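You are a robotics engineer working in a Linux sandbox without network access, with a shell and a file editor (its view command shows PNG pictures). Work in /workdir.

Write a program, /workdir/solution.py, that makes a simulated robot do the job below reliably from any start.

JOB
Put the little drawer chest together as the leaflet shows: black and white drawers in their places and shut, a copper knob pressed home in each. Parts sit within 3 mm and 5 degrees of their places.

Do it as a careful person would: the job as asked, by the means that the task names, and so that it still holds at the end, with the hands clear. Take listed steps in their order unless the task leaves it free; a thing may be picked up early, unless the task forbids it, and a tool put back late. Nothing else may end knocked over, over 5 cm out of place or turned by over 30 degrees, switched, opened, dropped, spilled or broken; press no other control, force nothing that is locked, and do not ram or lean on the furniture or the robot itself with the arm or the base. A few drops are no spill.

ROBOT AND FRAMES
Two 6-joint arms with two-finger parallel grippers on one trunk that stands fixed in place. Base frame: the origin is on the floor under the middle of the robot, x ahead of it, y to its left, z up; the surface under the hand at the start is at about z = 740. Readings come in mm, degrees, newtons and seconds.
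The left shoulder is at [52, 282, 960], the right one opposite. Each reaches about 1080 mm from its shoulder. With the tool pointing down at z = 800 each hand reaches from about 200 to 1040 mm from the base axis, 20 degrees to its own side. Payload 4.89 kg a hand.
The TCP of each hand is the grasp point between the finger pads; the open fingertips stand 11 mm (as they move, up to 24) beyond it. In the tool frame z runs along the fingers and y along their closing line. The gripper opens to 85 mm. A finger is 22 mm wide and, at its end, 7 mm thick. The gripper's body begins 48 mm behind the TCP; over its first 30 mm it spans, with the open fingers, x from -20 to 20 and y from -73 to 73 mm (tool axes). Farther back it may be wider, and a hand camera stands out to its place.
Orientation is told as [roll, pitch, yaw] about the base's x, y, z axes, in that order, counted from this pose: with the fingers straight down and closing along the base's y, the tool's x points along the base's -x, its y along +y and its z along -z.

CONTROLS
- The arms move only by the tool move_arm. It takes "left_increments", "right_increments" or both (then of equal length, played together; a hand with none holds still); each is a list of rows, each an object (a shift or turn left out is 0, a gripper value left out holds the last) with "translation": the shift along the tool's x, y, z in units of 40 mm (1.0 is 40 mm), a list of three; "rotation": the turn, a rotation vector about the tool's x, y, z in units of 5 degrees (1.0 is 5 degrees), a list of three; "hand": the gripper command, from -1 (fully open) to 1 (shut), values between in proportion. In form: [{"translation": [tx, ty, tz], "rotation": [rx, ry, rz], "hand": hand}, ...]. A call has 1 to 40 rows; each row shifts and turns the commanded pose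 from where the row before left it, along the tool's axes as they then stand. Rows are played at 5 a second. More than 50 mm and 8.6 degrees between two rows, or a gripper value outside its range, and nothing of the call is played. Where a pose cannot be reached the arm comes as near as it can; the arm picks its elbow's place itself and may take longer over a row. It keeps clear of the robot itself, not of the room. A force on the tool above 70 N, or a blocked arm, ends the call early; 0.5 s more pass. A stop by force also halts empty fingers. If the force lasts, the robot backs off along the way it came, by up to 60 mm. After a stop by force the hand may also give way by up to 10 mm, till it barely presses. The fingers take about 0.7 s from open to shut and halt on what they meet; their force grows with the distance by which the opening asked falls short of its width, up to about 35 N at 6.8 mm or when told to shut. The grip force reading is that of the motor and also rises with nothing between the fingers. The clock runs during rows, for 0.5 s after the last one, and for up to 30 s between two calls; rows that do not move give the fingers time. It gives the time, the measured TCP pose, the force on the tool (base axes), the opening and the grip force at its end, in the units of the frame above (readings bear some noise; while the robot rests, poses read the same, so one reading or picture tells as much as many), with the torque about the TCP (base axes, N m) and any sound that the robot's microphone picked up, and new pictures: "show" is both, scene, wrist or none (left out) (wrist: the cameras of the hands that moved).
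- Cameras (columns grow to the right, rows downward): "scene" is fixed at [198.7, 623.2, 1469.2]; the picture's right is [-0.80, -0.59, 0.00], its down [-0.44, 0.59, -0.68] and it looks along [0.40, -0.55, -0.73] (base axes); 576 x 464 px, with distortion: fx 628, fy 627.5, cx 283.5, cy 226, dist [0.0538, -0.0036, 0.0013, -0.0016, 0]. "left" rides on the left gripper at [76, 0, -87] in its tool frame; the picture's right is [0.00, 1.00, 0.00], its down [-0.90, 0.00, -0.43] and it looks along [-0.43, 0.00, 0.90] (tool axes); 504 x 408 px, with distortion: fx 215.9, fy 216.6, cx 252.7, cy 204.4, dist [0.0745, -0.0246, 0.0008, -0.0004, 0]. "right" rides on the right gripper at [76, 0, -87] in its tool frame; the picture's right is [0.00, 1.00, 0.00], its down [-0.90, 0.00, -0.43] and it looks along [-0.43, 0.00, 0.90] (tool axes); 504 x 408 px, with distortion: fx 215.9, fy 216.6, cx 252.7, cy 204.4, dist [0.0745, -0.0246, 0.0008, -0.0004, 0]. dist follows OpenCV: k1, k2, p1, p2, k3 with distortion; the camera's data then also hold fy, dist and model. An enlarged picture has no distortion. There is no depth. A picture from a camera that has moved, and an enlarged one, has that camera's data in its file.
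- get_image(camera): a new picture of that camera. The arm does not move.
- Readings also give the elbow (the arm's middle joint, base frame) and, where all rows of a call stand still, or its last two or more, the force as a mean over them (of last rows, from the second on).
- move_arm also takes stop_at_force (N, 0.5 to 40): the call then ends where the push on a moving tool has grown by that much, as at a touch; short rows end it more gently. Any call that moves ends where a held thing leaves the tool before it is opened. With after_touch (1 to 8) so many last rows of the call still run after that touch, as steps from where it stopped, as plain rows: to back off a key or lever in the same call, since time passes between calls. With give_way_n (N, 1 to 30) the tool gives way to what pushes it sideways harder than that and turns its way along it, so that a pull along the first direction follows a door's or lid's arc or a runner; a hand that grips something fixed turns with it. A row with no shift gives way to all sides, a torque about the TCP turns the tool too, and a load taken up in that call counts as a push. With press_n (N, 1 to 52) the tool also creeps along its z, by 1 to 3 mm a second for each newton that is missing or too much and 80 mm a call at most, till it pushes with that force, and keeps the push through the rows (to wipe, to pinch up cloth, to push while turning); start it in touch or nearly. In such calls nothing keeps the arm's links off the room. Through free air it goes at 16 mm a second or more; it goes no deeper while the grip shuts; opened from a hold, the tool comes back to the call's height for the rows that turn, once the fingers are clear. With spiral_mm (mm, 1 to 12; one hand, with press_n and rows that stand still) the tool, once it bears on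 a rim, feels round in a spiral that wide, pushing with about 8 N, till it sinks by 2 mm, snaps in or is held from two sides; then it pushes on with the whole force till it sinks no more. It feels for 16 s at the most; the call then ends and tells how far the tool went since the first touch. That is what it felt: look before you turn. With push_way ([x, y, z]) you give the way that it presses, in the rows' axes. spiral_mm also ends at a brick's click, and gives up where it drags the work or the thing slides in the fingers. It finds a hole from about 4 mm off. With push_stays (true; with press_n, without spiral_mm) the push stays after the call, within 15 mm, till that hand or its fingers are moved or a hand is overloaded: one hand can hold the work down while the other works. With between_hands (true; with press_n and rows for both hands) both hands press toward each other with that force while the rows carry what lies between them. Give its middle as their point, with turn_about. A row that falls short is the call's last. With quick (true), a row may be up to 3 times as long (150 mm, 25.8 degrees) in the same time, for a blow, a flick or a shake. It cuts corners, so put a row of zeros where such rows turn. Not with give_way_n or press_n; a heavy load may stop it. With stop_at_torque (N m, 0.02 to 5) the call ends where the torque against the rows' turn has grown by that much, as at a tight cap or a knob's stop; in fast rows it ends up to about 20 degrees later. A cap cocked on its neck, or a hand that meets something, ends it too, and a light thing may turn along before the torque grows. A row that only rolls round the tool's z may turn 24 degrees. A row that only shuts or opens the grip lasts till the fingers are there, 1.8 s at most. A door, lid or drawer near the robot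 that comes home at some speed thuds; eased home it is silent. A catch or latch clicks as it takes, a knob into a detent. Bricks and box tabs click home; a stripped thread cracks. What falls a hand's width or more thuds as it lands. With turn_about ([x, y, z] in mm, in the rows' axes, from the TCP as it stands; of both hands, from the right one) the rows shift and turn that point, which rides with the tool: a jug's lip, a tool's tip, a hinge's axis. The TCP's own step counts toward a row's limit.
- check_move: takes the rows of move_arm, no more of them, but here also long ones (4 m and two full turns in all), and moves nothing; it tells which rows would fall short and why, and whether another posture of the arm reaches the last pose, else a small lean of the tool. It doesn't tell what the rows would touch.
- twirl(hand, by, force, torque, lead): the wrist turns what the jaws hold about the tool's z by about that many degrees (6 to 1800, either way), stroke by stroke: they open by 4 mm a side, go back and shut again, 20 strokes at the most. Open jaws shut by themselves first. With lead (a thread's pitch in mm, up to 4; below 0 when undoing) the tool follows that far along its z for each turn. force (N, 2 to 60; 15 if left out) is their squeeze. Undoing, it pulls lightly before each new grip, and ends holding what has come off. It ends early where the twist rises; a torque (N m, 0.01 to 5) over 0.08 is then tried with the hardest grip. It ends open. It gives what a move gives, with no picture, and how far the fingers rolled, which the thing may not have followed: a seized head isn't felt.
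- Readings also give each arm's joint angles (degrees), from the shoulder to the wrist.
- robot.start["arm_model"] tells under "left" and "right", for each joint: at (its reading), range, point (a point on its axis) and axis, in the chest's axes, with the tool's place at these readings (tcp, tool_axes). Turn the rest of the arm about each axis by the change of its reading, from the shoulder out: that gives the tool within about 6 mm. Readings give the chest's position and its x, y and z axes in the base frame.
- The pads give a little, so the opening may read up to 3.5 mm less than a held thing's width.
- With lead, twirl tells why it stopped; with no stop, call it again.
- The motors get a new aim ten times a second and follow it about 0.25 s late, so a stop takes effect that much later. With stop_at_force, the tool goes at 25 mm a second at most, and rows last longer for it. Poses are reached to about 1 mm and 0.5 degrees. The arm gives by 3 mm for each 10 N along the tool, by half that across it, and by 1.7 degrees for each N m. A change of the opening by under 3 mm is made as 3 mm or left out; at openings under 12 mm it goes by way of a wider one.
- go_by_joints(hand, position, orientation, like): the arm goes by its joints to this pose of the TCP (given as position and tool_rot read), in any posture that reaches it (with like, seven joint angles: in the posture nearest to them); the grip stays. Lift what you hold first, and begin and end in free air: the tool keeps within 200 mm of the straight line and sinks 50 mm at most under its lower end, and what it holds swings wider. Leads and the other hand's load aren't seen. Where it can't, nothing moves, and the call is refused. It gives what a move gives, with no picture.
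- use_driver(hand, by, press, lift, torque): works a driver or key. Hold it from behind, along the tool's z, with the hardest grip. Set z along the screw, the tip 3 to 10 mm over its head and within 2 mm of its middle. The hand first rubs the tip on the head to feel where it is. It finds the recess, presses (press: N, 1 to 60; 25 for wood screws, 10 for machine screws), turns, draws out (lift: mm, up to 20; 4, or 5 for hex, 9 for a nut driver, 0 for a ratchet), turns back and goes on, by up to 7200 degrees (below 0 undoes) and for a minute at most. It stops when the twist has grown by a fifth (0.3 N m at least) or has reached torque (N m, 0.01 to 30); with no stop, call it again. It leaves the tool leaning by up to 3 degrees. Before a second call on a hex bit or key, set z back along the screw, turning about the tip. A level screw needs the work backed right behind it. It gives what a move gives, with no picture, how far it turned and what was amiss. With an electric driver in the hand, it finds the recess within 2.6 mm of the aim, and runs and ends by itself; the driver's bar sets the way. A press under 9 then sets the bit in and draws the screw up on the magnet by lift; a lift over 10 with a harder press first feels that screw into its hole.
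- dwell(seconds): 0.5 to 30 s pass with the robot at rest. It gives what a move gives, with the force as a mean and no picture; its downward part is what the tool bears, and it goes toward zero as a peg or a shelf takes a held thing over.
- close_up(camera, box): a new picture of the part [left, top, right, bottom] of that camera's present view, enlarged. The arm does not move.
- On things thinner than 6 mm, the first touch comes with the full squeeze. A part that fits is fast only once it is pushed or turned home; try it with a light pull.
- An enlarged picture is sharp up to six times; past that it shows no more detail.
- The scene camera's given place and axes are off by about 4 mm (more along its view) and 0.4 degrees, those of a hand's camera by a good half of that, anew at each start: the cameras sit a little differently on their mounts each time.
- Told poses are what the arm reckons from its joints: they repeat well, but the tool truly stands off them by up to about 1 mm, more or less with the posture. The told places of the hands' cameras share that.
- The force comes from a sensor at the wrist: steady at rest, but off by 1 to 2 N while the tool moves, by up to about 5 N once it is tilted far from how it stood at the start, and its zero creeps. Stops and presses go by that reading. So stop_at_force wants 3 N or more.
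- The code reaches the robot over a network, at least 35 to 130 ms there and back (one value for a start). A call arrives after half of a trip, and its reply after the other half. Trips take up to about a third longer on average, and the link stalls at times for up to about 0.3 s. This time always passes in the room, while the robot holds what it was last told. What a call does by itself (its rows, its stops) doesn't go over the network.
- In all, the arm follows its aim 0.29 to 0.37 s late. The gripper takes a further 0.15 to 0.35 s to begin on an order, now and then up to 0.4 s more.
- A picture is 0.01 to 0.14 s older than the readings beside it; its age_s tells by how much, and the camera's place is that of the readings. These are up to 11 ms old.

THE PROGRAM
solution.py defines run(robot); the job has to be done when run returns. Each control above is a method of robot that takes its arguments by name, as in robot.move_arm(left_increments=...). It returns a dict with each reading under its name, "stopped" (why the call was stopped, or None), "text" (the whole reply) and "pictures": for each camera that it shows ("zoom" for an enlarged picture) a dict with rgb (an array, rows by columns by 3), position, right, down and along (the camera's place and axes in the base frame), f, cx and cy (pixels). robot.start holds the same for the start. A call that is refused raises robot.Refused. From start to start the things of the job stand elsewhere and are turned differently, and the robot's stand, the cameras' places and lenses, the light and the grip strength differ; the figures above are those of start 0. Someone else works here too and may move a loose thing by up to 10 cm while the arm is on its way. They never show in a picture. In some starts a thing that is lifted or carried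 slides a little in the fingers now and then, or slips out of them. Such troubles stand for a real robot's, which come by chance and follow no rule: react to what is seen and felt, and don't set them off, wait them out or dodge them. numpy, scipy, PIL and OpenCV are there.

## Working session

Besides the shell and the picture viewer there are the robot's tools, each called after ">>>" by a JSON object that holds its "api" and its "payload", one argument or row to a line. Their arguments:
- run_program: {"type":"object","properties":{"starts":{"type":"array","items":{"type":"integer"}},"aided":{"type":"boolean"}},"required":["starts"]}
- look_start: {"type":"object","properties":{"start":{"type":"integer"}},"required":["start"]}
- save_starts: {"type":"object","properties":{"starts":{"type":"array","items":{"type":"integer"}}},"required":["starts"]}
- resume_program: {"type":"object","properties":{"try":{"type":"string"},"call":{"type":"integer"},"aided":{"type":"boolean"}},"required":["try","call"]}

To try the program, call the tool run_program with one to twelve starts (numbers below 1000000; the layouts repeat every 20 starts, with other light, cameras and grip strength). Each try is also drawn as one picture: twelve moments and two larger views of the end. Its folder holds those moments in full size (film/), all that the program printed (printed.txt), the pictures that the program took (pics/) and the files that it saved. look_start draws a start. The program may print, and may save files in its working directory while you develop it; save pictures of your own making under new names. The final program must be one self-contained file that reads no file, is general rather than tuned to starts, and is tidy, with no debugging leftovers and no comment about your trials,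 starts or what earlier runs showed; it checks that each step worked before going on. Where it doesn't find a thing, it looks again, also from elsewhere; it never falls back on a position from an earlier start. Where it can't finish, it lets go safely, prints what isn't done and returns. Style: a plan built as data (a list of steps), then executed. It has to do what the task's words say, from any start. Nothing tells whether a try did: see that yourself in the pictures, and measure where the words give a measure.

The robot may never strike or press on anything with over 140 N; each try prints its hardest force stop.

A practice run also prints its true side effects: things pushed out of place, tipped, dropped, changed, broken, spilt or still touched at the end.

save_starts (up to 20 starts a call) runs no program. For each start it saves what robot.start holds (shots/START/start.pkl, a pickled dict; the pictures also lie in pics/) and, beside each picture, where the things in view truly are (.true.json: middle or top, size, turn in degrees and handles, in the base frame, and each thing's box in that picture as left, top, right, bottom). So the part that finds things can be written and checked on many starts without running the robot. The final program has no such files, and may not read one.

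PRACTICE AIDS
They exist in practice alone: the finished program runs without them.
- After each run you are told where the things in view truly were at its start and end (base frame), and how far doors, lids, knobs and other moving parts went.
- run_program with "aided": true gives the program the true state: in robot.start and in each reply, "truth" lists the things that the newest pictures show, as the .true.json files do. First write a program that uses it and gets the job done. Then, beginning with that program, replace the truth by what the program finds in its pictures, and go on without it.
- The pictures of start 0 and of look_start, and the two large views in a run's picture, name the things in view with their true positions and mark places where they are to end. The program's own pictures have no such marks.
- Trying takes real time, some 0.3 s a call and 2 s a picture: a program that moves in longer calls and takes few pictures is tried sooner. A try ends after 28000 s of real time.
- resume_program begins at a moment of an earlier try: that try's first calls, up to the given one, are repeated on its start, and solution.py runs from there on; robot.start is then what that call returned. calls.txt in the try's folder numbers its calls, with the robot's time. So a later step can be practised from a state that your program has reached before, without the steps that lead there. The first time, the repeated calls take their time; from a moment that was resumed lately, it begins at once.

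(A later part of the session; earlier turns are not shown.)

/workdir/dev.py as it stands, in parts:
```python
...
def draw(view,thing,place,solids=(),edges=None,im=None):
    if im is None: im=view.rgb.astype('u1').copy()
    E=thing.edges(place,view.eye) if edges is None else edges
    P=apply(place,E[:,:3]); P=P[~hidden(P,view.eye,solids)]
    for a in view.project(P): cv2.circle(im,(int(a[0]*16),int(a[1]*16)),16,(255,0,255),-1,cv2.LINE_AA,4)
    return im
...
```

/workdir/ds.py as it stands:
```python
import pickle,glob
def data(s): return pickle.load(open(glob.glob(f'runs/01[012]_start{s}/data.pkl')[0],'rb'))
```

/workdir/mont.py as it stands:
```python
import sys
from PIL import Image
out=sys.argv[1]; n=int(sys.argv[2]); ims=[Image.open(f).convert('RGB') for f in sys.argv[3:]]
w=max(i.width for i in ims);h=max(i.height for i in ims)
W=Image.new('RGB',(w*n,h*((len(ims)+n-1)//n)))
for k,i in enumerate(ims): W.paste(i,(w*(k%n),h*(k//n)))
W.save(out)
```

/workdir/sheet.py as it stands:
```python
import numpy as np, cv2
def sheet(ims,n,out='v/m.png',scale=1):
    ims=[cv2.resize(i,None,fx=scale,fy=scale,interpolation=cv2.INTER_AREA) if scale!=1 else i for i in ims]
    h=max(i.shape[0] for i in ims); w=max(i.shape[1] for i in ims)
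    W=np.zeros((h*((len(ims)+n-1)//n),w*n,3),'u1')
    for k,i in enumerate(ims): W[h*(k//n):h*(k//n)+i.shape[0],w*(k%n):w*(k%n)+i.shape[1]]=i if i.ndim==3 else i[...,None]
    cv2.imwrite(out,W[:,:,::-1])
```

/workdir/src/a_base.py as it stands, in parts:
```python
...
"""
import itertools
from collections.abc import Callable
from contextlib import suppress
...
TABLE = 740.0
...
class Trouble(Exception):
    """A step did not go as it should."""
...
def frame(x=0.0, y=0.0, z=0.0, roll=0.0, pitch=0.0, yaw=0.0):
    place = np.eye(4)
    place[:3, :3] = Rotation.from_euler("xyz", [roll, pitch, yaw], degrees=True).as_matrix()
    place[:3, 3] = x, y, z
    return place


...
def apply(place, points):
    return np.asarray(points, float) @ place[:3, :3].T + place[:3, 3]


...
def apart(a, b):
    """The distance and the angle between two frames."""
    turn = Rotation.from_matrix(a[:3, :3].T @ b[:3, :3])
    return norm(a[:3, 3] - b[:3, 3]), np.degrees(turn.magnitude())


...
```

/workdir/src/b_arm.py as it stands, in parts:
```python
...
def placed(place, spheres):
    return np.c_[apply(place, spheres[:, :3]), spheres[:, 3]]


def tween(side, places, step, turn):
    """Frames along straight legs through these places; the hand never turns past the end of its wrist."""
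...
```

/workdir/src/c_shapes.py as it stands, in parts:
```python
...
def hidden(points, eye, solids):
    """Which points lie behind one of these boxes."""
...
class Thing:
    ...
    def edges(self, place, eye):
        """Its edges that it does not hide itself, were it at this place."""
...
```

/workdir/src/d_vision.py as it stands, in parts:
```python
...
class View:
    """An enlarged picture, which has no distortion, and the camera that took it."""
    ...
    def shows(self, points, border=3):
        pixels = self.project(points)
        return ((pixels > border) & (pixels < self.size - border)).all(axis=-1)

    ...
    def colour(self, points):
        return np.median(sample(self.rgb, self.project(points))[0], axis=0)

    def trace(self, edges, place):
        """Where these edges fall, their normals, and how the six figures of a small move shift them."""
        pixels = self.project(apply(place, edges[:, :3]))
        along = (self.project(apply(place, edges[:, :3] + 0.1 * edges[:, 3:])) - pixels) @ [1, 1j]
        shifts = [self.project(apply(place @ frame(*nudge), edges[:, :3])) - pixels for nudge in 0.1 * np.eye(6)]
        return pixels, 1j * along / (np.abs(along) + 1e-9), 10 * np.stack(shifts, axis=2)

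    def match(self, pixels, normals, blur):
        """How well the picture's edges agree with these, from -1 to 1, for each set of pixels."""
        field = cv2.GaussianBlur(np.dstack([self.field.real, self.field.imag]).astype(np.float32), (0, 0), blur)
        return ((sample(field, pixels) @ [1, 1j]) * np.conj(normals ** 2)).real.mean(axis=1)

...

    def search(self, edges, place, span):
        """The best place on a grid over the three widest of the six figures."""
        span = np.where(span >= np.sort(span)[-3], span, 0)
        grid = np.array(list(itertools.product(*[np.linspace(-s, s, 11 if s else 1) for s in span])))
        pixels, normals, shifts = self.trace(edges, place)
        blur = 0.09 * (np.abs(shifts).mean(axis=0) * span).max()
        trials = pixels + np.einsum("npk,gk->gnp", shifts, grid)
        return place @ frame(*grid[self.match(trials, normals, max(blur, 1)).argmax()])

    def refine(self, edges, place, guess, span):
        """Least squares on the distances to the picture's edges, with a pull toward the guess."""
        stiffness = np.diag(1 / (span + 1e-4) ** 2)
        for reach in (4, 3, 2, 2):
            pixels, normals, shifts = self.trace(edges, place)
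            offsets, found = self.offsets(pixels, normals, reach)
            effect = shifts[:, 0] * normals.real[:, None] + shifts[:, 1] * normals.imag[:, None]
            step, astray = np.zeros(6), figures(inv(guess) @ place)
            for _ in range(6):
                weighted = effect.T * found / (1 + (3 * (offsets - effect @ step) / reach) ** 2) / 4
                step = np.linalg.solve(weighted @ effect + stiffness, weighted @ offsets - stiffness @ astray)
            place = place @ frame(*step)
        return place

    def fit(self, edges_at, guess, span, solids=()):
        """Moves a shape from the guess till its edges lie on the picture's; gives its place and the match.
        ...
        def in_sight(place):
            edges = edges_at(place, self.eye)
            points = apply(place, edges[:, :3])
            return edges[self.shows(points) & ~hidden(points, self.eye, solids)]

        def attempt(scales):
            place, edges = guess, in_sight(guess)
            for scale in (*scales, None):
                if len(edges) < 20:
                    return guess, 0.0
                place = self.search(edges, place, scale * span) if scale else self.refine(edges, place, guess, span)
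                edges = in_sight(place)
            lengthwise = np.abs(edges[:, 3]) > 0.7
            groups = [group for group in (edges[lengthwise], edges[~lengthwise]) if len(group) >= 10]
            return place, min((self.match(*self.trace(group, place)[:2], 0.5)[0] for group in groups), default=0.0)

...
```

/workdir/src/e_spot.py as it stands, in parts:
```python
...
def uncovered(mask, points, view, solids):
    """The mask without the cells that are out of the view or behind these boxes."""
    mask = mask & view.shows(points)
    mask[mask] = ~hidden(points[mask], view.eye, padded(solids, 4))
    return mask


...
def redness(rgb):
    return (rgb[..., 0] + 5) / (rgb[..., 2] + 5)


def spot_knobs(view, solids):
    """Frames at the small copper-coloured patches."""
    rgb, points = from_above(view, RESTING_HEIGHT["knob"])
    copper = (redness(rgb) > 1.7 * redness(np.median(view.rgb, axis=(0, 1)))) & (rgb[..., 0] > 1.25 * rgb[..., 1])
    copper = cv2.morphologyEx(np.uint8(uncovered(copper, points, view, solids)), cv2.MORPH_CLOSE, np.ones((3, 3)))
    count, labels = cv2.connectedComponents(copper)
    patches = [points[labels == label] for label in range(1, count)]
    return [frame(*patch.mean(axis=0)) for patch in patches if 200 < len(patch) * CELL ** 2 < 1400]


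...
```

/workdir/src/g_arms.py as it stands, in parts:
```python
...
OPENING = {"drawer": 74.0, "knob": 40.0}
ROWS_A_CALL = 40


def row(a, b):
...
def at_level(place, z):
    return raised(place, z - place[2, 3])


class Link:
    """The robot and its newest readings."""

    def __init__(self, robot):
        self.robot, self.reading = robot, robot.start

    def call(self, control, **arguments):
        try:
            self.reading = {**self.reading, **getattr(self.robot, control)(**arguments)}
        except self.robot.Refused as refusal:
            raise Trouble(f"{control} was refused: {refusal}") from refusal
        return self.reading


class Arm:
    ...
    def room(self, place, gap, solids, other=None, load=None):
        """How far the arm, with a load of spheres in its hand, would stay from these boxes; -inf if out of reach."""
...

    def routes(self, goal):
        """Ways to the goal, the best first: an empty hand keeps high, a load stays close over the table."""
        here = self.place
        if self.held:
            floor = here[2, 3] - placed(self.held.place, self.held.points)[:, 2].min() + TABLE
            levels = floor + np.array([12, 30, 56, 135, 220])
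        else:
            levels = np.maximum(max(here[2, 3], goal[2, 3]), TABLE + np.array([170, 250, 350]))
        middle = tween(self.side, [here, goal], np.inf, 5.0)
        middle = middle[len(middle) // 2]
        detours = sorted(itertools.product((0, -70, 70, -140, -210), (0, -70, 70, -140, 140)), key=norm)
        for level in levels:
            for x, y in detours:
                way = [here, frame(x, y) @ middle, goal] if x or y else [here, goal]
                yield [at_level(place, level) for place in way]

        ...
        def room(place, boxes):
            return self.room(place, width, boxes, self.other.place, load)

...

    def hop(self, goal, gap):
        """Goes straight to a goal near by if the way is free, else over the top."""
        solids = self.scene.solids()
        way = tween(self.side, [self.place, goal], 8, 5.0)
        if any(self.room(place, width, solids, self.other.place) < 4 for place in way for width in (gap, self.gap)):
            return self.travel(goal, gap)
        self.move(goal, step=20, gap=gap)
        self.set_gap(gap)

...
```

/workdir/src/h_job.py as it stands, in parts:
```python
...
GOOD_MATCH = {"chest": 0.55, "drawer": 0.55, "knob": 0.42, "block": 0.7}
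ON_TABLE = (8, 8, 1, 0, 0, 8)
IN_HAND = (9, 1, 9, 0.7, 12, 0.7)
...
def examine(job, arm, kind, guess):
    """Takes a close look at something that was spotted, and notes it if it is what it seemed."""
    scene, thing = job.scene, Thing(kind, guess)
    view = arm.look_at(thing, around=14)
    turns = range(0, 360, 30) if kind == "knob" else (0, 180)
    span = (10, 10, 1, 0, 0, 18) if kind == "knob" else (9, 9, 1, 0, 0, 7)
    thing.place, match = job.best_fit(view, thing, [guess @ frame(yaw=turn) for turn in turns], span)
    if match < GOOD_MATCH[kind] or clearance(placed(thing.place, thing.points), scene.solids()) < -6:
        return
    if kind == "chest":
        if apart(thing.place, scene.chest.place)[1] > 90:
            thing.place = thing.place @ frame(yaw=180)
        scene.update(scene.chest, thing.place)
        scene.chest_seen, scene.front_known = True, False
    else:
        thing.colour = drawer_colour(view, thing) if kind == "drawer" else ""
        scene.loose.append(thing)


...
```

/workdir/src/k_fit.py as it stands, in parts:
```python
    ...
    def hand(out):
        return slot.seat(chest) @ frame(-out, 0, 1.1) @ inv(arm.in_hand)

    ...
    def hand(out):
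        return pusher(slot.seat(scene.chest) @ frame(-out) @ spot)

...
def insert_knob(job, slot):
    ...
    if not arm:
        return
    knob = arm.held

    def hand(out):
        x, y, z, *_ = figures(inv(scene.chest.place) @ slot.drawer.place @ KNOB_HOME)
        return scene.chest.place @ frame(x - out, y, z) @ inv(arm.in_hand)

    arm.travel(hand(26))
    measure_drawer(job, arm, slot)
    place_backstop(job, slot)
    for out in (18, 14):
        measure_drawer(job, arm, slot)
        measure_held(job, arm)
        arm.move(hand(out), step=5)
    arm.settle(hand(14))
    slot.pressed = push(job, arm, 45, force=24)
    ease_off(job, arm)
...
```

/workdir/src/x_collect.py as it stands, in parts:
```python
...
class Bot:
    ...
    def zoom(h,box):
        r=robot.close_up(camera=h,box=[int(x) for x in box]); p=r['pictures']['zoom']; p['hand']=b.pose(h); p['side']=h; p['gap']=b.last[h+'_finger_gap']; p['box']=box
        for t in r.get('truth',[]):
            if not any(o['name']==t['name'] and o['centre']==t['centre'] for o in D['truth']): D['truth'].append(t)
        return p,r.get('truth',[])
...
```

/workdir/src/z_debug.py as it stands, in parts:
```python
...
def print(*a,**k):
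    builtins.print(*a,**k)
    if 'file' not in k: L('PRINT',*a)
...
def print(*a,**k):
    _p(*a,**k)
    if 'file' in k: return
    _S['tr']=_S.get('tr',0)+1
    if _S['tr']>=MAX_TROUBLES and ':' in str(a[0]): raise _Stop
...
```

```bash
cd /workdir; grep -n -A16 -m1 "relocate" runs/016_start17/log.txt | cut -c1-200; grep -B7 -A1 "TROUBLE in pick_up\|TROUBLE in insert" runs/016_start17/log.txt | cut -c1-200;  grep -B6 -m2 "TROUBLE in pick_up\|TROUBLE in insert" runs/016_start19/log.txt | cut -c1-200; grep scene runs/016*/log.txt | cut -c1-700
```

```text
18:[39] relocate knob[649.  95.]  t 78.3
19-[39] pick_up left knob[649.  95.] [  2.9  -0.   18.8   0.  -25.  180. ] t 78.3
20-[41]   fit knob  0.83 [ 649.1   97.1  749.7   -0.    -0.  -146.8] d [-1.2 -1.7 -0.3 -0.  -0.5] err [ 0.1  0.1 -0.3]
21-[43]    mv l {'stop_at_force': 7} [646.8  95.9 768.7] [  0.1 -25.3  32.7] F [ 0.5 -0.1  0.8] gap 40.0 []
22-[44]   fit knob  0.78 [ 649.    97.3  749.6   -0.    -0.  -146.5] d [ 0.  -0.2 -0.4 -0.   0.4] err [-0.   0.3 -0.4]
23-[47]   fit knob HELD 0.74 [ 648.4   96.9  761.3   -0.1   -0.3 -147.6] d [ 0.8  0.3  0.5 -0.3 -0.3] err [-0.6 -0.1  0.3]
24-[47] put_down left [655. -65. 750.   0.   0.   0.] t 93.5
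25-[48]    mv l {} [649.9  18.5 826. ] [ -0.1 -25.4 -21.7] F [-0.1  0.3  0.6] gap 0.0 ['stopped in row 12 (left hand): the held thing left the tool; the commanded pose is now the measured one']
26-[48] TROUBLE in put_down the knob slipped out of the left hand
27-[48] TROUBLE in relocate the knob slipped out of the left hand
28-[48] PRINT stand the chest facing the robot: the knob slipped out of the left hand
29-[48] lift_hands t 98.1
30-[50] survey t 106.8
31-[53]   fit block  0.24 [699.1 155.5 740.    0.    0.   93.4] d  
32-[54]   fit drawer  0.86 [561.3 483.7 740.3  -0.   -0.  -32.6] d  err [-0.7 -2.3  0.3]
33-[55]   fit drawer  0.87 [638.4 359.9 740.8  -0.   -0.   -6. ] d  err [-0.6 -1.1  0.8]
34-[56]   fit drawer  0.15 [751.4 228.5 740.    0.   -0.    5.9] d  err [ 112.4 -132.5    0. ]
[103] find_front t 218.0
[105]   fit chest  0.85 [643.  190.5 739.8  -0.    0.    0.8] d [ 0.5  0.  -0.2  0.  -0.1] err [ 0.  -0.5 -0.2]
[105] insert_drawer bottom left t 221.3
[105] pick_up right drawer[480. -30.] [-21.4   0.   32.1   0.  -25.    0. ] t 221.3
[108]   fit drawer  0.88 [480.2 -29.5 742.2  -0.   -0.  -11.3] d [ 0.1  0.8  2.2 -0.   0.1] err [ 0.2 -0.5  2.2]
[110]    mv r {'stop_at_force': 7} [459.  -25.5 773.8] [  0.1 -24.9 -11.4] F [-0.1  0.1  0.9] gap 74.5 []
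[111]   fit drawer  0.43 [485.6 -28.7 740.3  -0.    0.  -11.4] d [ 5.1  1.8  0.3  0.  -0.1] err [5.6 0.3 0.3]
[111] TROUBLE in pick_up the drawer is not where it was expected
[111] TROUBLE in insert_drawer the drawer is not where it was expected
[111] PRINT put in the bottom left drawer: the drawer is not where it was expected
[67]   fit chest  0.82 [579.7  90.2 742.5  -0.   -0.    0.4] d [-0.5 -0.2  2.5 -0.   0.1] err [1.7 0.2 2.5]
[67] insert_drawer bottom left t 136.0
[67] pick_up left drawer[551. 350.] [-21.4   0.   32.1   0.  -25.    0. ] t 136.0
[69]   fit drawer  0.77 [548.7 348.8 741.4  -0.   -0.   21.1] d [-2.2 -0.3  1.4 -0.   0.1] err [1.7 0.8 1.4]
[71]    mv l {'stop_at_force': 7} [529.1 341.2 773.5] [  0.  -24.6  21.3] F [ 0.3 -0.4  0.8] gap 74.0 []
[72]   fit drawer  0.35 [552.2 351.9 739.7   0.   -0.   21.1] d [ 4.3  1.6 -0.3 -0.  -0. ] err [ 5.2  3.9 -0.3]
[72] TROUBLE in pick_up the drawer is not where it was expected
[72] TROUBLE in insert_drawer the drawer is not where it was expected
runs/016_start17/log.txt:[36]   scene [('drawer', 'black', [561.0, 484.0, -33.0]), ('drawer', 'white', [638.0, 360.0, -6.0]), ('knob', '', [439.0, 229.0, 25.0]), ('knob', '', [581.0, 90.0, 57.0]), ('knob', '', [649.0, 95.0, -146.0]), ('block', '', [739.0, -52.0, 90.0]), ('drawer', 'white', [632.0, 19.0, 2.0]), ('drawer', 'black', [480.0, -30.0, -11.0]), ('knob', '', [476.0, -122.0, 40.0]), ('chest', '', [674.0, 207.0, 3.0])] [[[851.0, -46.0], [819.0, 374.0]], [[847.0, -755.0], [843.0, -453.0]], [[1045.0, -481.0], [1045.0, -185.0]]]
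runs/016_start17/log.txt:[90]   scene [('drawer', 'black', [561.0, 484.0, -33.0]), ('drawer', 'white', [638.0, 360.0, -6.0]), ('knob', '', [439.0, 229.0, 25.0]), ('knob', '', [581.0, 90.0, 57.0]), ('block', '', [739.0, -52.0, 90.0]), ('drawer', 'white', [632.0, 18.0, 2.0]), ('drawer', 'black', [480.0, -30.0, -11.0]), ('knob', '', [476.0, -122.0, 40.0]), ('knob', '', [808.0, -370.0, -80.0]), ('chest', '', [674.0, 207.0, 3.0])] [[[853.0, -48.0], [819.0, 374.0]], [[847.0, -755.0], [843.0, -453.0]], [[1045.0, -481.0], [1044.0, -183.0]]]
runs/016_start19/log.txt:[34]   scene [('drawer', 'white', [457.0, 225.0, -5.0]), ('drawer', 'black', [551.0, 350.0, 21.0]), ('knob', '', [473.0, 115.0, -120.0]), ('knob', '', [685.0, 164.0, -18.0]), ('knob', '', [726.0, -18.0, 59.0]), ('knob', '', [749.0, -151.0, 66.0]), ('block', '', [694.0, -150.0, 90.0]), ('drawer', 'white', [500.0, -89.0, -0.0]), ('drawer', 'black', [567.0, -203.0, 6.0]), ('chest', '', [573.0, 99.0, 13.0])] [[[795.0, -122.0], [799.0, 302.0]], [[1000.0, 274.0], [1002.0, 534.0]], [[991.0, -546.0], [991.0, -194.0]]]
runs/016_start19/log.txt:[102]   scene [('drawer', 'white', [456.0, 225.0, -5.0]), ('drawer', 'black', [550.0, 350.0, 21.0]), ('knob', '', [685.0, 163.0, -18.0]), ('knob', '', [726.0, -19.0, 59.0]), ('knob', '', [749.0, -151.0, 66.0]), ('block', '', [694.0, -150.0, -90.0]), ('drawer', 'white', [500.0, -89.0, 0.0]), ('knob', '', [386.0, -66.0, -0.0]), ('drawer', 'black', [567.0, -203.0, 6.0]), ('chest', '', [581.0, 91.0, 0.0])] [[[796.0, -122.0], [799.0, 302.0]], [[1000.0, 274.0], [1002.0, 534.0]], [[991.0, -547.0], [991.0, -194.0]]]
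runs/016_start19/log.txt:[140]   scene [('drawer', 'white', [457.0, 225.0, -5.0]), ('drawer', 'black', [551.0, 350.0, 21.0]), ('knob', '', [685.0, 163.0, -18.0]), ('knob', '', [726.0, -19.0, 59.0]), ('knob', '', [749.0, -151.0, 66.0]), ('block', '', [693.0, -150.0, -90.0]), ('drawer', 'white', [500.0, -89.0, -0.0]), ('knob', '', [386.0, -66.0, -0.0]), ('drawer', 'black', [567.0, -203.0, 6.0]), ('chest', '', [581.0, 91.0, 0.0])] [[[796.0, -122.0], [799.0, 302.0]], [[1000.0, 274.0], [1002.0, 534.0]], [[991.0, -547.0], [991.0, -193.0]], [[789.0, -119.0], [789.0, 139.0]]]
```

```bash
cd /workdir && grep "fit knob" runs/016_start17/log.txt | awk '$1>"[50]" && $1<"[91]"' | cut -c1-140; cat > fits.py <<'E'
from dev import *
import pickle,os
def load(run):
    out=[]; f=open(run+'/fits.pkl','rb')
    while True:
        try: d=pickle.load(f)
        except EOFError: break
        d['run']=run; out.append(d)
    return out
def view_of(d):
    rgb=cv2.imread(f"{d['run']}/pics/{d['n']:03d}_zoom.png")[:,:,::-1]
    return View(dict(rgb=rgb,right=d['axes'][:,0],down=d['axes'][:,1],along=d['axes'][:,2],position=d['eye'],f=d['f'],cx=d['c'][0],cy=d['c'][1]),0,d['solids'])
def refit(d,v=None):
    v=v or view_of(d); t=Thing(d['kind'],d['place'])
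    return max((v.fit(t.edges,g,d['span'],d['solids']) for g in d['guesses']),key=lambda f:f[1])
E
cat > t6.py <<'E'
from fits import *
ims=[]
for run,n in (('runs/016_start17',111),('runs/016_start19',72)):
    d=[d for d in load(run) if d['n']==n][0]; v=view_of(d); t=Thing(d['kind'],d['place'])
    for pl in (d['guesses'][0],d['place']):
        E=t.edges(pl,v.eye); P=apply(pl,E[:,:3]); E=E[v.shows(P)&~hidden(P,v.eye,d['solids'])]; lw=np.abs(E[:,3])>.7
        print(lw.sum(),(~lw).sum(),[v.match(*v.trace(g,pl)[:2],.5)[0] for g in (E[lw],E[~lw])])
        ims.append(draw(v,t,pl,d['solids']))
    ims.append(np.uint8(np.dstack([np.abs(v.field)]*3)*255))
sheet(ims,3)
E
python t6.py
```

```text
[57]   fit knob  0.61 [439.4 228.5 749.8   0.   -0.   25. ] d  err [-0.6 -1.5 -0.2]
[58]   fit knob  0.70 [581.3  90.5 749.9   0.   -0.   57.2] d  err [-0.7 -2.5 -0.1]
[59]   fit knob  0.25 [611.3  -3.  750.1   0.   -0.  -97.9] d  err [ -5.7 -25.   -2.9]
[60]   fit knob  0.17 [ 707.9  234.5  750.     0.     0.  -179.9] d  err [125.9 141.5  -0. ]
[71]   fit knob  0.64 [ 475.7 -122.3  749.9    0.    -0.    39.5] d  err [-0.3 -1.3 -0.1]
[75]   fit knob  0.09 [ 723.3  -45.8  750.1    0.     0.  -126.1] d  err [106.3 -67.8  -2.9]
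[76]   fit knob  0.19 [ 811.7 -368.1  750.    -0.     0.   -51.2] d  err [ 335.7 -247.1   -0. ]
[79]   fit knob  0.24 [ 756.2 -487.4  750.    -0.    -0.    98.5] d  err [ 280.2 -366.4    0. ]
[80]   fit knob  0.20 [ 807.7 -457.1  750.1    0.     0.   -73.1] d  err [ 331.7 -336.1    0.1]
[81]   fit knob  0.27 [ 810.9 -407.2  750.    -0.     0.   -50.2] d  err [ 334.9 -286.2    0. ]
[82]   fit knob  0.22 [ 803.9 -358.2  749.9   -0.     0.   -95.8] d  err [ 327.9 -237.2   -0.1]
[85]   fit knob  0.14 [ 748.1 -430.6  749.9   -0.     0.   -46.7] d  err [ 272.1 -309.6   -0.1]
[86]   fit knob  0.41 [ 808.4 -417.3  750.    -0.    -0.   -79.9] d  err [ 332.4 -296.3   -0. ]
[87]   fit knob  0.31 [ 807.5 -465.6  749.9   -0.     0.   -84. ] d  err [ 331.5 -344.6   -0.1]
[88]   fit knob  0.42 [ 807.7 -370.1  749.9   -0.     0.   -80.5] d  err [ 331.7 -249.1   -0.1]
93 111 [np.float64(-0.011970439115091321), np.float64(0.12807466002324364)]
93 111 [np.float64(-0.01443124747189969), np.float64(0.0631375366597831)][ WARN:0@0.425] global loadsave.cpp:275 findDecoder imread_('runs/016_start19/pics/072_zoom.png'): can't open/read file: check file path/integrity
Traceback (most recent call last):
  File "/workdir/t6.py", line 4, in <module>
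    d=[d for d in load(run) if d['n']==n][0]; v=view_of(d); t=Thing(d['kind'],d['place'])
                                                ~~~~~~~^^^
  File "/workdir/fits.py", line 11, in view_of
    rgb=cv2.imread(f"{d['run']}/pics/{d['n']:03d}_zoom.png")[:,:,::-1]
        ~~~~~~~~~~~~~~~~~~~~~~~~~~~~~~~~~~~~~~~~~~~~~~~~~~~~^^^^^^^^^^
TypeError: 'NoneType' object is not subscriptable
```

View /workdir/v/m.png

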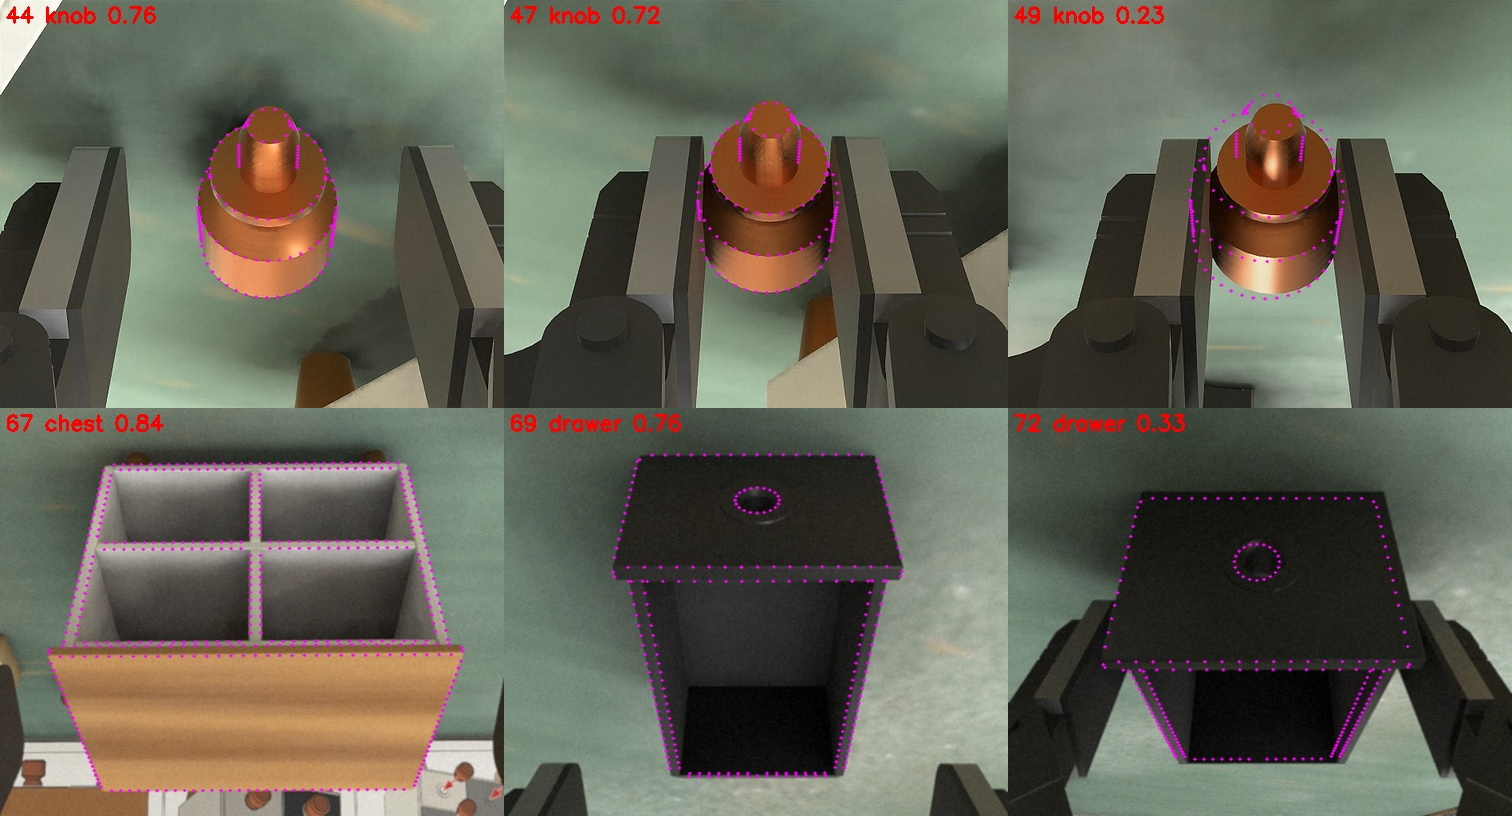

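```bash
cd /workdir && ls runs/016_start19/pics | sed -n 7,30p | tr '\n' ' '; cat runs/016_start19/pics/005_zoom.json | head -c 600; df -h . | tail -1; python - <<'E'
s=open('fits.py').read()
s=s.replace("""    rgb=cv2.imread(f"{d['run']}/pics/{d['n']:03d}_zoom.png")[:,:,::-1]""","""    if d['run'] not in _J: _J[d['run']]=[(f,json.load(open(f))) for f in sorted(glob.glob(d['run']+'/pics/*zoom.json'))]
    f=min(_J[d['run']],key=lambda e:abs(e[1]['f']-d['f'])+abs(e[1]['cx']-d['c'][0])+abs(e[1]['cy']-d['c'][1])+100*norm(e[1]['along']-d['axes'][:,2])+.01*norm(e[1]['position']-d['eye'])+1e-4*abs(int(os.path.basename(e[0]).split('_')[0])-d['n']))[0]
    rgb=cv2.imread(f[:-4]+'png')[:,:,::-1]""").replace("import pickle,os","import pickle,os,json\n_J={}")
open('fits.py','w').write(s)
E
python t6.py
```

```text
005_zoom.json 005_zoom.png 007_zoom.json 007_zoom.png 011_zoom.json 011_zoom.png 012_zoom.json 012_zoom.png 013_zoom.json 013_zoom.png 015_zoom.json 015_zoom.png 016_zoom.json 016_zoom.png 017_zoom.json 017_zoom.png 021_zoom.json 021_zoom.png 023_zoom.json 023_zoom.png 024_zoom.json 024_zoom.png 025_zoom.json 025_zoom.png {"position": [329.8, 610.6, 1186.8], "right": [0.0012, 1.0, 0.0024], "down": [0.9015, -0.002, 0.4329], "along": [0.4329, 0.0016, -0.9015], "f": 399.3, "cx": 252.9, "cy": 83.0, "age_s": 0.02}/dev/vda        252G  2.4G   79G   3% /
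93 111 [np.float64(0.11946026134444648), np.float64(0.23886150984187426)]
93 111 [np.float64(0.6743073717596231), np.float64(0.42993991347347044)]
94 111 [np.float64(0.023264186746252646), np.float64(0.288525876975582)]
94 111 [np.float64(0.6749638161703614), np.float64(0.34862833283224137)]
```

View /workdir/v/m.png

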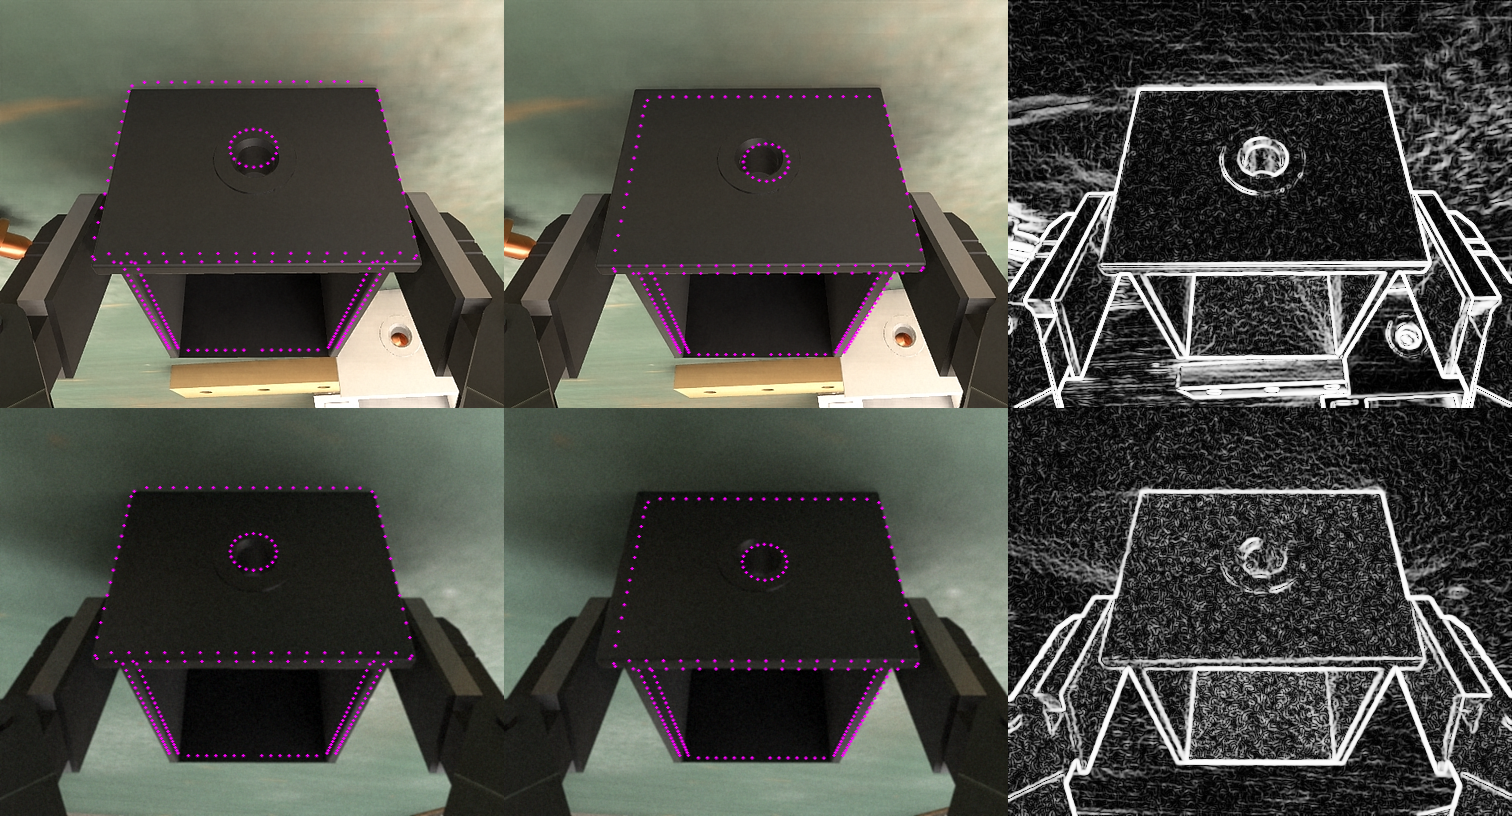

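```bash
cd /workdir && python - <<'E'
s=open('src/d_vision.py').read()
a=s.index('    def search(self'); b=s.index('    def refine(')
s=s[:a]+'''    def search(self, edges, place, span, radius):
        """The best place on a grid that shifts the edges by up to this many pixels."""
        pixels, normals, shifts = self.trace(edges[::1 + len(edges) // 150], place)
        pitch = radius / 3 / np.abs(shifts).max(axis=1).mean(axis=0)
        counts = np.minimum(np.round(span / pitch), 3) * (span > 1)
        grid = pitch * np.array(list(itertools.product(*[np.arange(-count, count + 1) for count in counts])))
        trials = pixels + np.einsum("npk,gk->gnp", shifts, grid)
        return place @ frame(*grid[self.match(trials, normals, max(radius / 6, 1)).argmax()])

'''+s[b:]
a=s.index('        def attempt(scales):')
s=s[:a]+'''        def attempt(radii):
            place = guess
            for radius in radii:
                place = self.search(expected, place, span, radius)
            edges = in_sight(place)
            if len(edges) < 20:
                return guess, 0.0
            place = self.refine(edges, place, guess, span)
            lengthwise = np.abs(edges[:, 3]) > 0.7
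            groups = [group for group in (edges[lengthwise], edges[~lengthwise]) if len(group) >= 10]
            return place, min(self.match(*self.trace(group, place)[:2], 0.5)[0] for group in groups)

        span, expected = np.array(span, float), in_sight(guess)
        if len(expected) < 20:
            return guess, 0.0
        widest = (np.abs(self.trace(expected, guess)[2]).max(axis=1).mean(axis=0) * span).max()
        radii = np.geomspace(max(widest, 6), 6, 2 + int(np.log(max(widest, 6) / 6)))
        return max((attempt(radii[first:]) for first in range(len(radii))), key=lambda fit: fit[1])


'''
open('src/d_vision.py','w').write(s)
s=open('src/h_job.py').read()
s=s.replace('ON_TABLE = (8, 8, 1, 0, 0, 8)','ON_TABLE = (8, 8, 3, 0, 0, 8)').replace('span = (10, 10, 1, 0, 0, 18) if kind == "knob" else (9, 9, 1, 0, 0, 7)','span = (10, 10, 1, 0, 0, 18) if kind == "knob" else (9, 9, 2, 0, 0, 7)')
open('src/h_job.py','w').write(s)
E
cat > t7.py <<'E'
from fits import *
runs=sys.argv[1:]
for run in runs:
  t0=time.time(); D=load(run)
  for d in D:
    if tuple(d['span'])==(8,8,1,0,0,8): d['span']=ON_TABLE
    pl,m=refit(d)
    dd=apart(pl,d['place'])
    if max(m,d['m'])>.35 and (abs(m-d['m'])>.08 or dd[0]>1.2 or dd[1]>3):
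        c=apply(pl,[0,0,{'chest':58,'drawer':22,'knob':0,'block':8}[d['kind']]])
        print(run[5:],d['n'],d['kind'],d['held'],f"{d['m']:.2f}->{m:.2f}",np.array(dd),c-d['truth'][0]['centre'] if d['truth'] else '')
  print(run,len(D),time.time()-t0)
E
python t7.py runs/016_start17 & python t7.py runs/016_start19; wait
```

```text
016_start19 19 chest False 0.93->0.93 [  0.01 179.99] [1.65 0.89 0.09]
016_start19 23 block False 0.81->0.81 [  0.01 180.  ] 
016_start19 72 drawer False 0.35->0.71 [5.39 0.02] [1.31 0.73 1.8 ]
016_start19 86 chest False 0.90->0.90 [  0. 180.] [ 2.83  1.13 -0.07]
016_start19 110 drawer False 0.38->0.75 [4.89 0.23] [1.42 0.73 1.74]
016_start19 128 block False 0.85->0.85 [  0.02 180.  ] 
016_start19 148 drawer False 0.31->0.67 [5.18 0.14] [1.26 0.64 1.85]
runs/016_start19 48 21.44979429244995
016_start17 66 block False 0.90->0.90 [  0.06 179.97] [-0.5  -1.73  0.01]
016_start17 111 drawer False 0.43->0.86 [5.36 0.1 ] [ 0.6  -0.34  2.16]
016_start17 127 block False 0.93->0.93 [  0. 180.] [-0.38 -1.49  0.05]
016_start17 163 knob False 0.35->0.38 [1.01 3.02] [ 337.69 -337.77    0.18]
016_start17 169 knob False 0.30->0.38 [1.78 8.79] [ 328.13 -341.54   -0.03]
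016_start17 170 knob False 0.30->0.39 [ 16.42 159.38] [ 328.69 -293.77    0.18]
016_start17 173 knob False 0.41->0.39 [0.43 6.42] [ 338.48 -252.69    0.02]
runs/016_start17 74 56.77282452583313
```

```bash
cd /workdir && python mont.py v/m.png 3 runs/016_start17/f0088_knob.jpg runs/016_start17/f0086_knob.jpg runs/016_start17/f0059_knob.jpg runs/016_start17/f0076_knob.jpg runs/016_start17/f0071_knob.jpg runs/016_start17/f0057_knob.jpg
```

```text
(no output)
```

View /workdir/v/m.png

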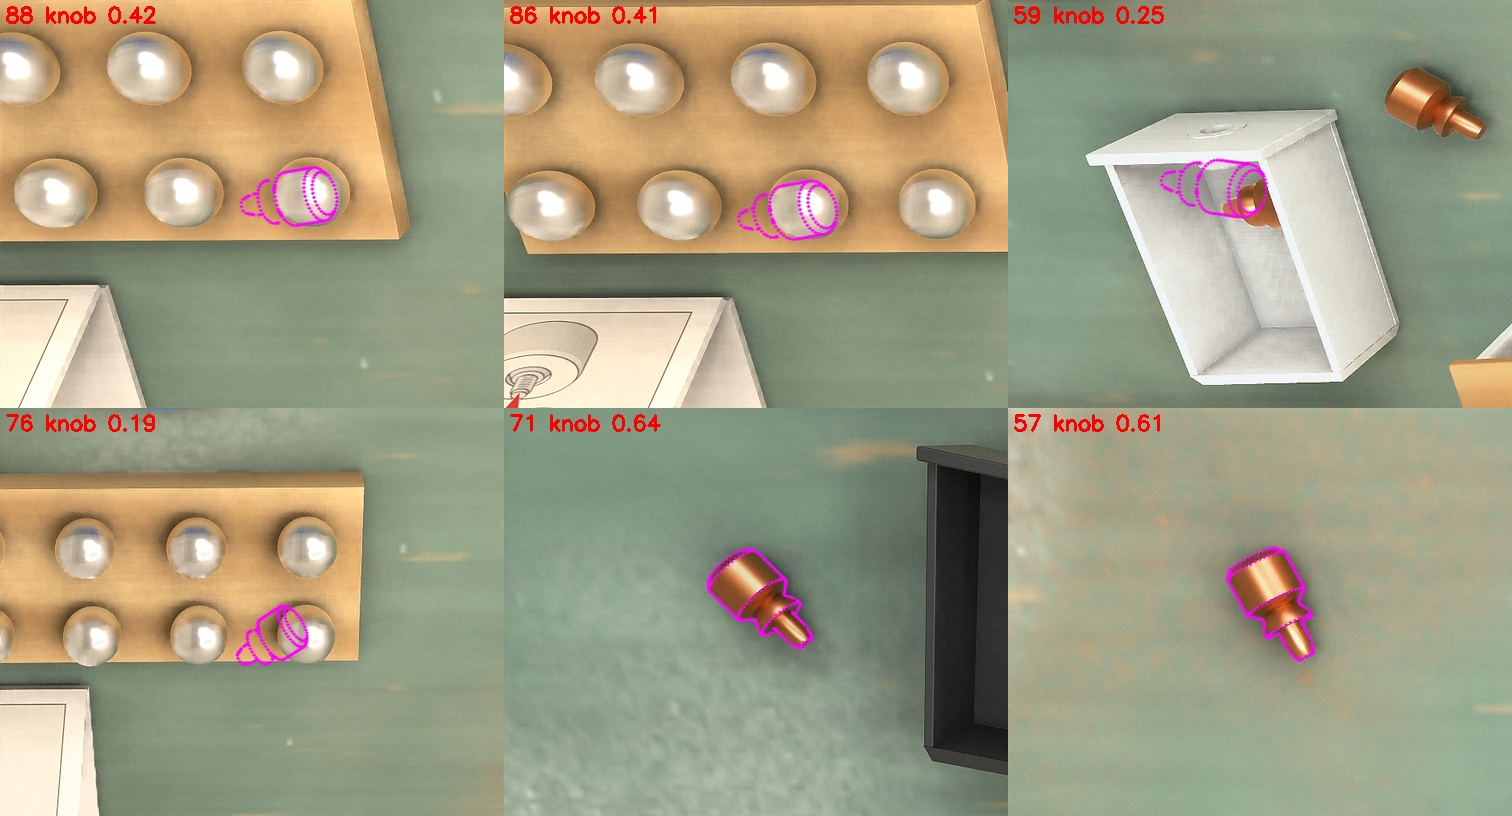

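```bash
cd /workdir && python - <<'E'
def sub(f,a,b):
    s=open(f).read(); assert s.count(a)==1,(f,a,s.count(a)); open(f,'w').write(s.replace(a,b))
s=open('src/g_arms.py').read()
a=s.index('    def routes(self, goal):'); b=s.index('    def hop(self')
s=s[:a]+'''    def levels(self, goal):
        """Heights to travel at, the best first: an empty hand keeps high, a load stays close over the table."""
        z = self.place[2, 3]
        if self.held:
            return z - placed(self.held.place, self.held.points)[:, 2].min() + TABLE + np.array([12, 30, 56, 135, 220])
        return np.unique(np.maximum(max(z, goal[2, 3]), TABLE + np.array([170, 250, 350])))

    def travel(self, goal, gap=None):
        """Goes up or down, across and to the goal, clear of all that is known and of the other arm."""
        solids = self.scene.solids(without=[self.held])
        load = placed(self.in_hand, self.held.points) if self.held else None
        width, other = max(self.gap, gap or 0), self.other.place
        ends = [(end, self.room(end, width, solids, other, load)) for end in (self.place, goal)]

        def free(place):
            wanted = min(room - 1 + norm(place[:2, 3] - end[:2, 3]) / 5 for end, room in ends)
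            return self.room(place, width, solids, other, load) > np.clip(wanted, 1, 9)

        for level in self.levels(goal):
            start, above = at_level(self.place, level), at_level(goal, level)
            if all(map(free, tween(self.side, [above, goal], 12, 6.0))):
                if way := find_way(self.side, start, above, free):
                    if gap is not None and self.place[2, 3] < TABLE + 150:
                        self.move(start)
                    return self.move(*way, goal, step=20 if self.held else 40, gap=gap)
        raise Trouble(f"no free way for the {self.side} arm")

'''+s[b:]
s=s.replace('''class Link:''','''def find_way(side, start, goal, free):
    """Free places that lead to a goal at the same level, or None. Searches over shifts and stages of the turn."""
    def straight(a, b):
        return all(map(free, tween(side, [a, b], 12, 6.0)))

    stages = tween(side, [start, goal], np.inf, 15.0)
    target = np.r_[(goal - start)[:2, 3] / LATTICE, len(stages) - 1]
    moves = [(x, y, 0) for x in (-1, 0, 1) for y in (-1, 0, 1) if x or y] + [(0, 0, -1), (0, 0, 1)]
    queue, seen, trail = [(0, 0, (0, 0, 0), None)], {}, [start]
    while not (len(trail) == 1 or norm(target - node) < 1.5) or not straight(trail[-1], goal):
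        pass


class Link:''') if False else s
s=s.replace('''class Link:''','''def search_lattice(side, start, goal, free):
    """Neighbouring free places from the start to beside the goal, shifted and turned in stages; or None."""
    stages = tween(side, [start, goal], np.inf, 15.0)
    target = np.r_[(goal - start)[:2, 3] / LATTICE, len(stages) - 1]
    moves = [(x, y, 0) for x in (-1, 0, 1) for y in (-1, 0, 1) if x or y] + [(0, 0, -1), (0, 0, 1)]
    queue, seen = [(0.0, (0, 0, 0), 0.0, [])], {(0, 0, 0)}
    while queue and len(seen) < 6000:
        _, node, cost, trail = heapq.heappop(queue)
        place = stages[node[2]].copy()
        place[:2, 3] = start[:2, 3] + LATTICE * np.array(node[:2])
        if not free(place):
            continue
        if norm(target - node) < 1:
            return [*trail, place]
        for move in moves:
            beside = tuple(np.add(node, move))
            if beside not in seen and 0 <= beside[2] < len(stages):
                seen.add(beside)
                further = cost + norm(move)
                heapq.heappush(queue, (further + 2 * norm(target - beside), beside, further, [*trail, place]))
    return None


def find_way(side, start, goal, free):
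    """The corners of a free way between two places at one level, or None."""
    def straight(a, b):
        return all(map(free, tween(side, [a, b], 12, 6.0)))

    trail = [start] if straight(start, goal) else search_lattice(side, start, goal, free)
    if trail is None:
        return None
    way, ahead = [start], [*trail[1:], goal]
    while ahead:
        skip = next((count for count in range(len(ahead) - 1, 0, -1) if straight(way[-1], ahead[count])), 0)
        way, ahead = [*way, ahead[skip]], ahead[skip + 1:]
    return way


class Link:''').replace('ROWS_A_CALL = 40\n','ROWS_A_CALL = 40\nLATTICE = 20.0\n')
open('src/g_arms.py','w').write(s)
sub('src/a_base.py','import itertools\n','import heapq\nimport itertools\n')
sub('src/k_fit.py','''    arm.travel(hand(26))
''','''    arm.travel(hand(45))
    arm.move(hand(26), step=10)
''')
sub('src/e_spot.py','''def spot_knobs(view, solids):''','''def coppery(view, rgb):
    return (redness(rgb) > 1.7 * redness(np.median(view.rgb, axis=(0, 1)))) & (rgb[..., 0] > 1.25 * rgb[..., 1])


def spot_knobs(view, solids):''')
sub('src/e_spot.py','''    copper = (redness(rgb) > 1.7 * redness(np.median(view.rgb, axis=(0, 1)))) & (rgb[..., 0] > 1.25 * rgb[..., 1])
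    copper = cv2.morphologyEx(np.uint8(uncovered(copper, points, view, solids)), cv2.MORPH_CLOSE, np.ones((3, 3)))
''','''    copper = np.uint8(uncovered(coppery(view, rgb), points, view, solids))
    copper = cv2.morphologyEx(copper, cv2.MORPH_CLOSE, np.ones((3, 3)))
''')
E
cat > t8.py <<'E'
from fits import *
for run in sys.argv[1:]:
  for d in load(run):
    if d['kind']=='knob' and len(d['guesses'])>5 and d['m']>.3:
        v=view_of(d); c=v.colour(apply(d['place'],[(x,y,0) for x in range(-13,-2,2) for y in range(-7,8,2)]))
        print(d['n'],round(d['m'],2),c,round(redness(c),2),round(c[0]/c[1],2),round(redness(np.median(v.rgb,axis=(0,1))),2),round(norm(d['place'][:3,3]-d['truth'][0]['centre'])))
E
python t8.py runs/016_start17 | head -40; cat t3.py | head -40
```

```text
13 0.59 [189.09 112.09  64.49] 2.79 1.69 1.15 2
14 0.69 [163.6   93.24  51.69] 2.97 1.75 1.07 3
15 0.52 [190.3  109.95  64.88] 2.79 1.73 1.2 2
27 0.64 [156.41  84.    44.54] 3.26 1.86 1.0 1
57 0.61 [203.91 121.38  70.35] 2.77 1.68 1.15 2
58 0.7 [158.42  91.38  50.21] 2.96 1.73 1.07 3
71 0.64 [160.42  88.77  48.7 ] 3.08 1.81 1.0 1
86 0.41 [218.18 202.19 181.56] 1.2 1.08 1.65 445
87 0.31 [231.63 214.32 193.03] 1.19 1.08 1.63 478
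88 0.42 [222.52 206.43 182.97] 1.21 1.08 1.32 415
119 0.59 [210.55 124.28  71.17] 2.83 1.69 1.15 1
120 0.69 [155.62  91.65  50.35] 2.9 1.7 1.09 2
132 0.64 [172.36  98.21  54.4 ] 2.99 1.75 1.0 1
144 0.3 [219.72 203.92 183.07] 1.19 1.08 1.64 477
145 0.41 [220.58 206.37 182.54] 1.2 1.07 1.66 445
146 0.42 [203.44 188.18 168.16] 1.2 1.08 1.29 415
149 0.33 [234.94 218.91 202.81] 1.15 1.07 1.18 503
163 0.35 [207.71 192.74 171.79] 1.2 1.08 1.31 479
164 0.36 [199.97 183.83 162.34] 1.22 1.09 1.18 417
168 0.32 [202.55 186.85 165.44] 1.22 1.08 1.57 406
173 0.41 [208.94 193.41 169.47] 1.23 1.08 1.18 422
from dev import *
t0=time.time(); ims=[]; tot={}
for s in range(100,120):
    D=data(s); cal={h:calib(D,h)[0] for h in SIDES}
    T=[Thing(tkind(t),tplace(t)) for t in D['truth'] if tkind(t)]
    lf=[t for t in D['truth'] if 'chest leaflet' in t['name']]
    hits={id(t):0 for t in T}; false={k:0 for k in SOLIDS}; errs=[]; feet=[]
    for p in D['over']:
        v=mkview(p,cal); sol=v.solids+[leaflet_solid(f) for f in feet]
        for f in spot_leaflet_feet(v,sol):
            if hidden(f+[3,0,0],v.eye,padded([leaflet_solid(g) for g in feet],4)).all(): continue
            feet.append(f)
        sol=v.solids+[leaflet_solid(f) for f in feet]
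        for k in ('chest','block','drawer','knob'):
            C=spot_knobs(v,sol) if k=='knob' else spot_faces(v,*TOP_FACES[k])
            for c in C:
                if not(250<c[0,3]<950 and -500<c[1,3]<580): continue
                m=[t for t in T if t.kind==k and apart(t.place,c)[0]<10]
                if m: hits[id(m[0])]+=1; e=figures(inv(m[0].place)@c); tot.setdefault(k,[]).append((*e[:2],(e[5]+90)%180-90))
                elif not hidden(apply(c,[[0,0,TOP_FACES.get(k,(0,0,0))[2]]]),v.eye,sol)[0]: false[k]+=1
            sol=sol+[b for t in T if t.kind==k for b in t.solids]
    print(s,' '.join(t.kind[0]+str(hits[id(t)]) for t in sorted(T,key=lambda t:t.kind)),list(false.values()),[(t['centre'][0]-97,t['centre'][1]-210,t['centre'][1]+210) for t in lf],[(int(f[:,0].mean()),int(f[:,1].min()),int(f[:,1].max())) for f in feet])
for k,e in tot.items(): print(k,np.abs(e).max(0))
print(time.time()-t0)
```

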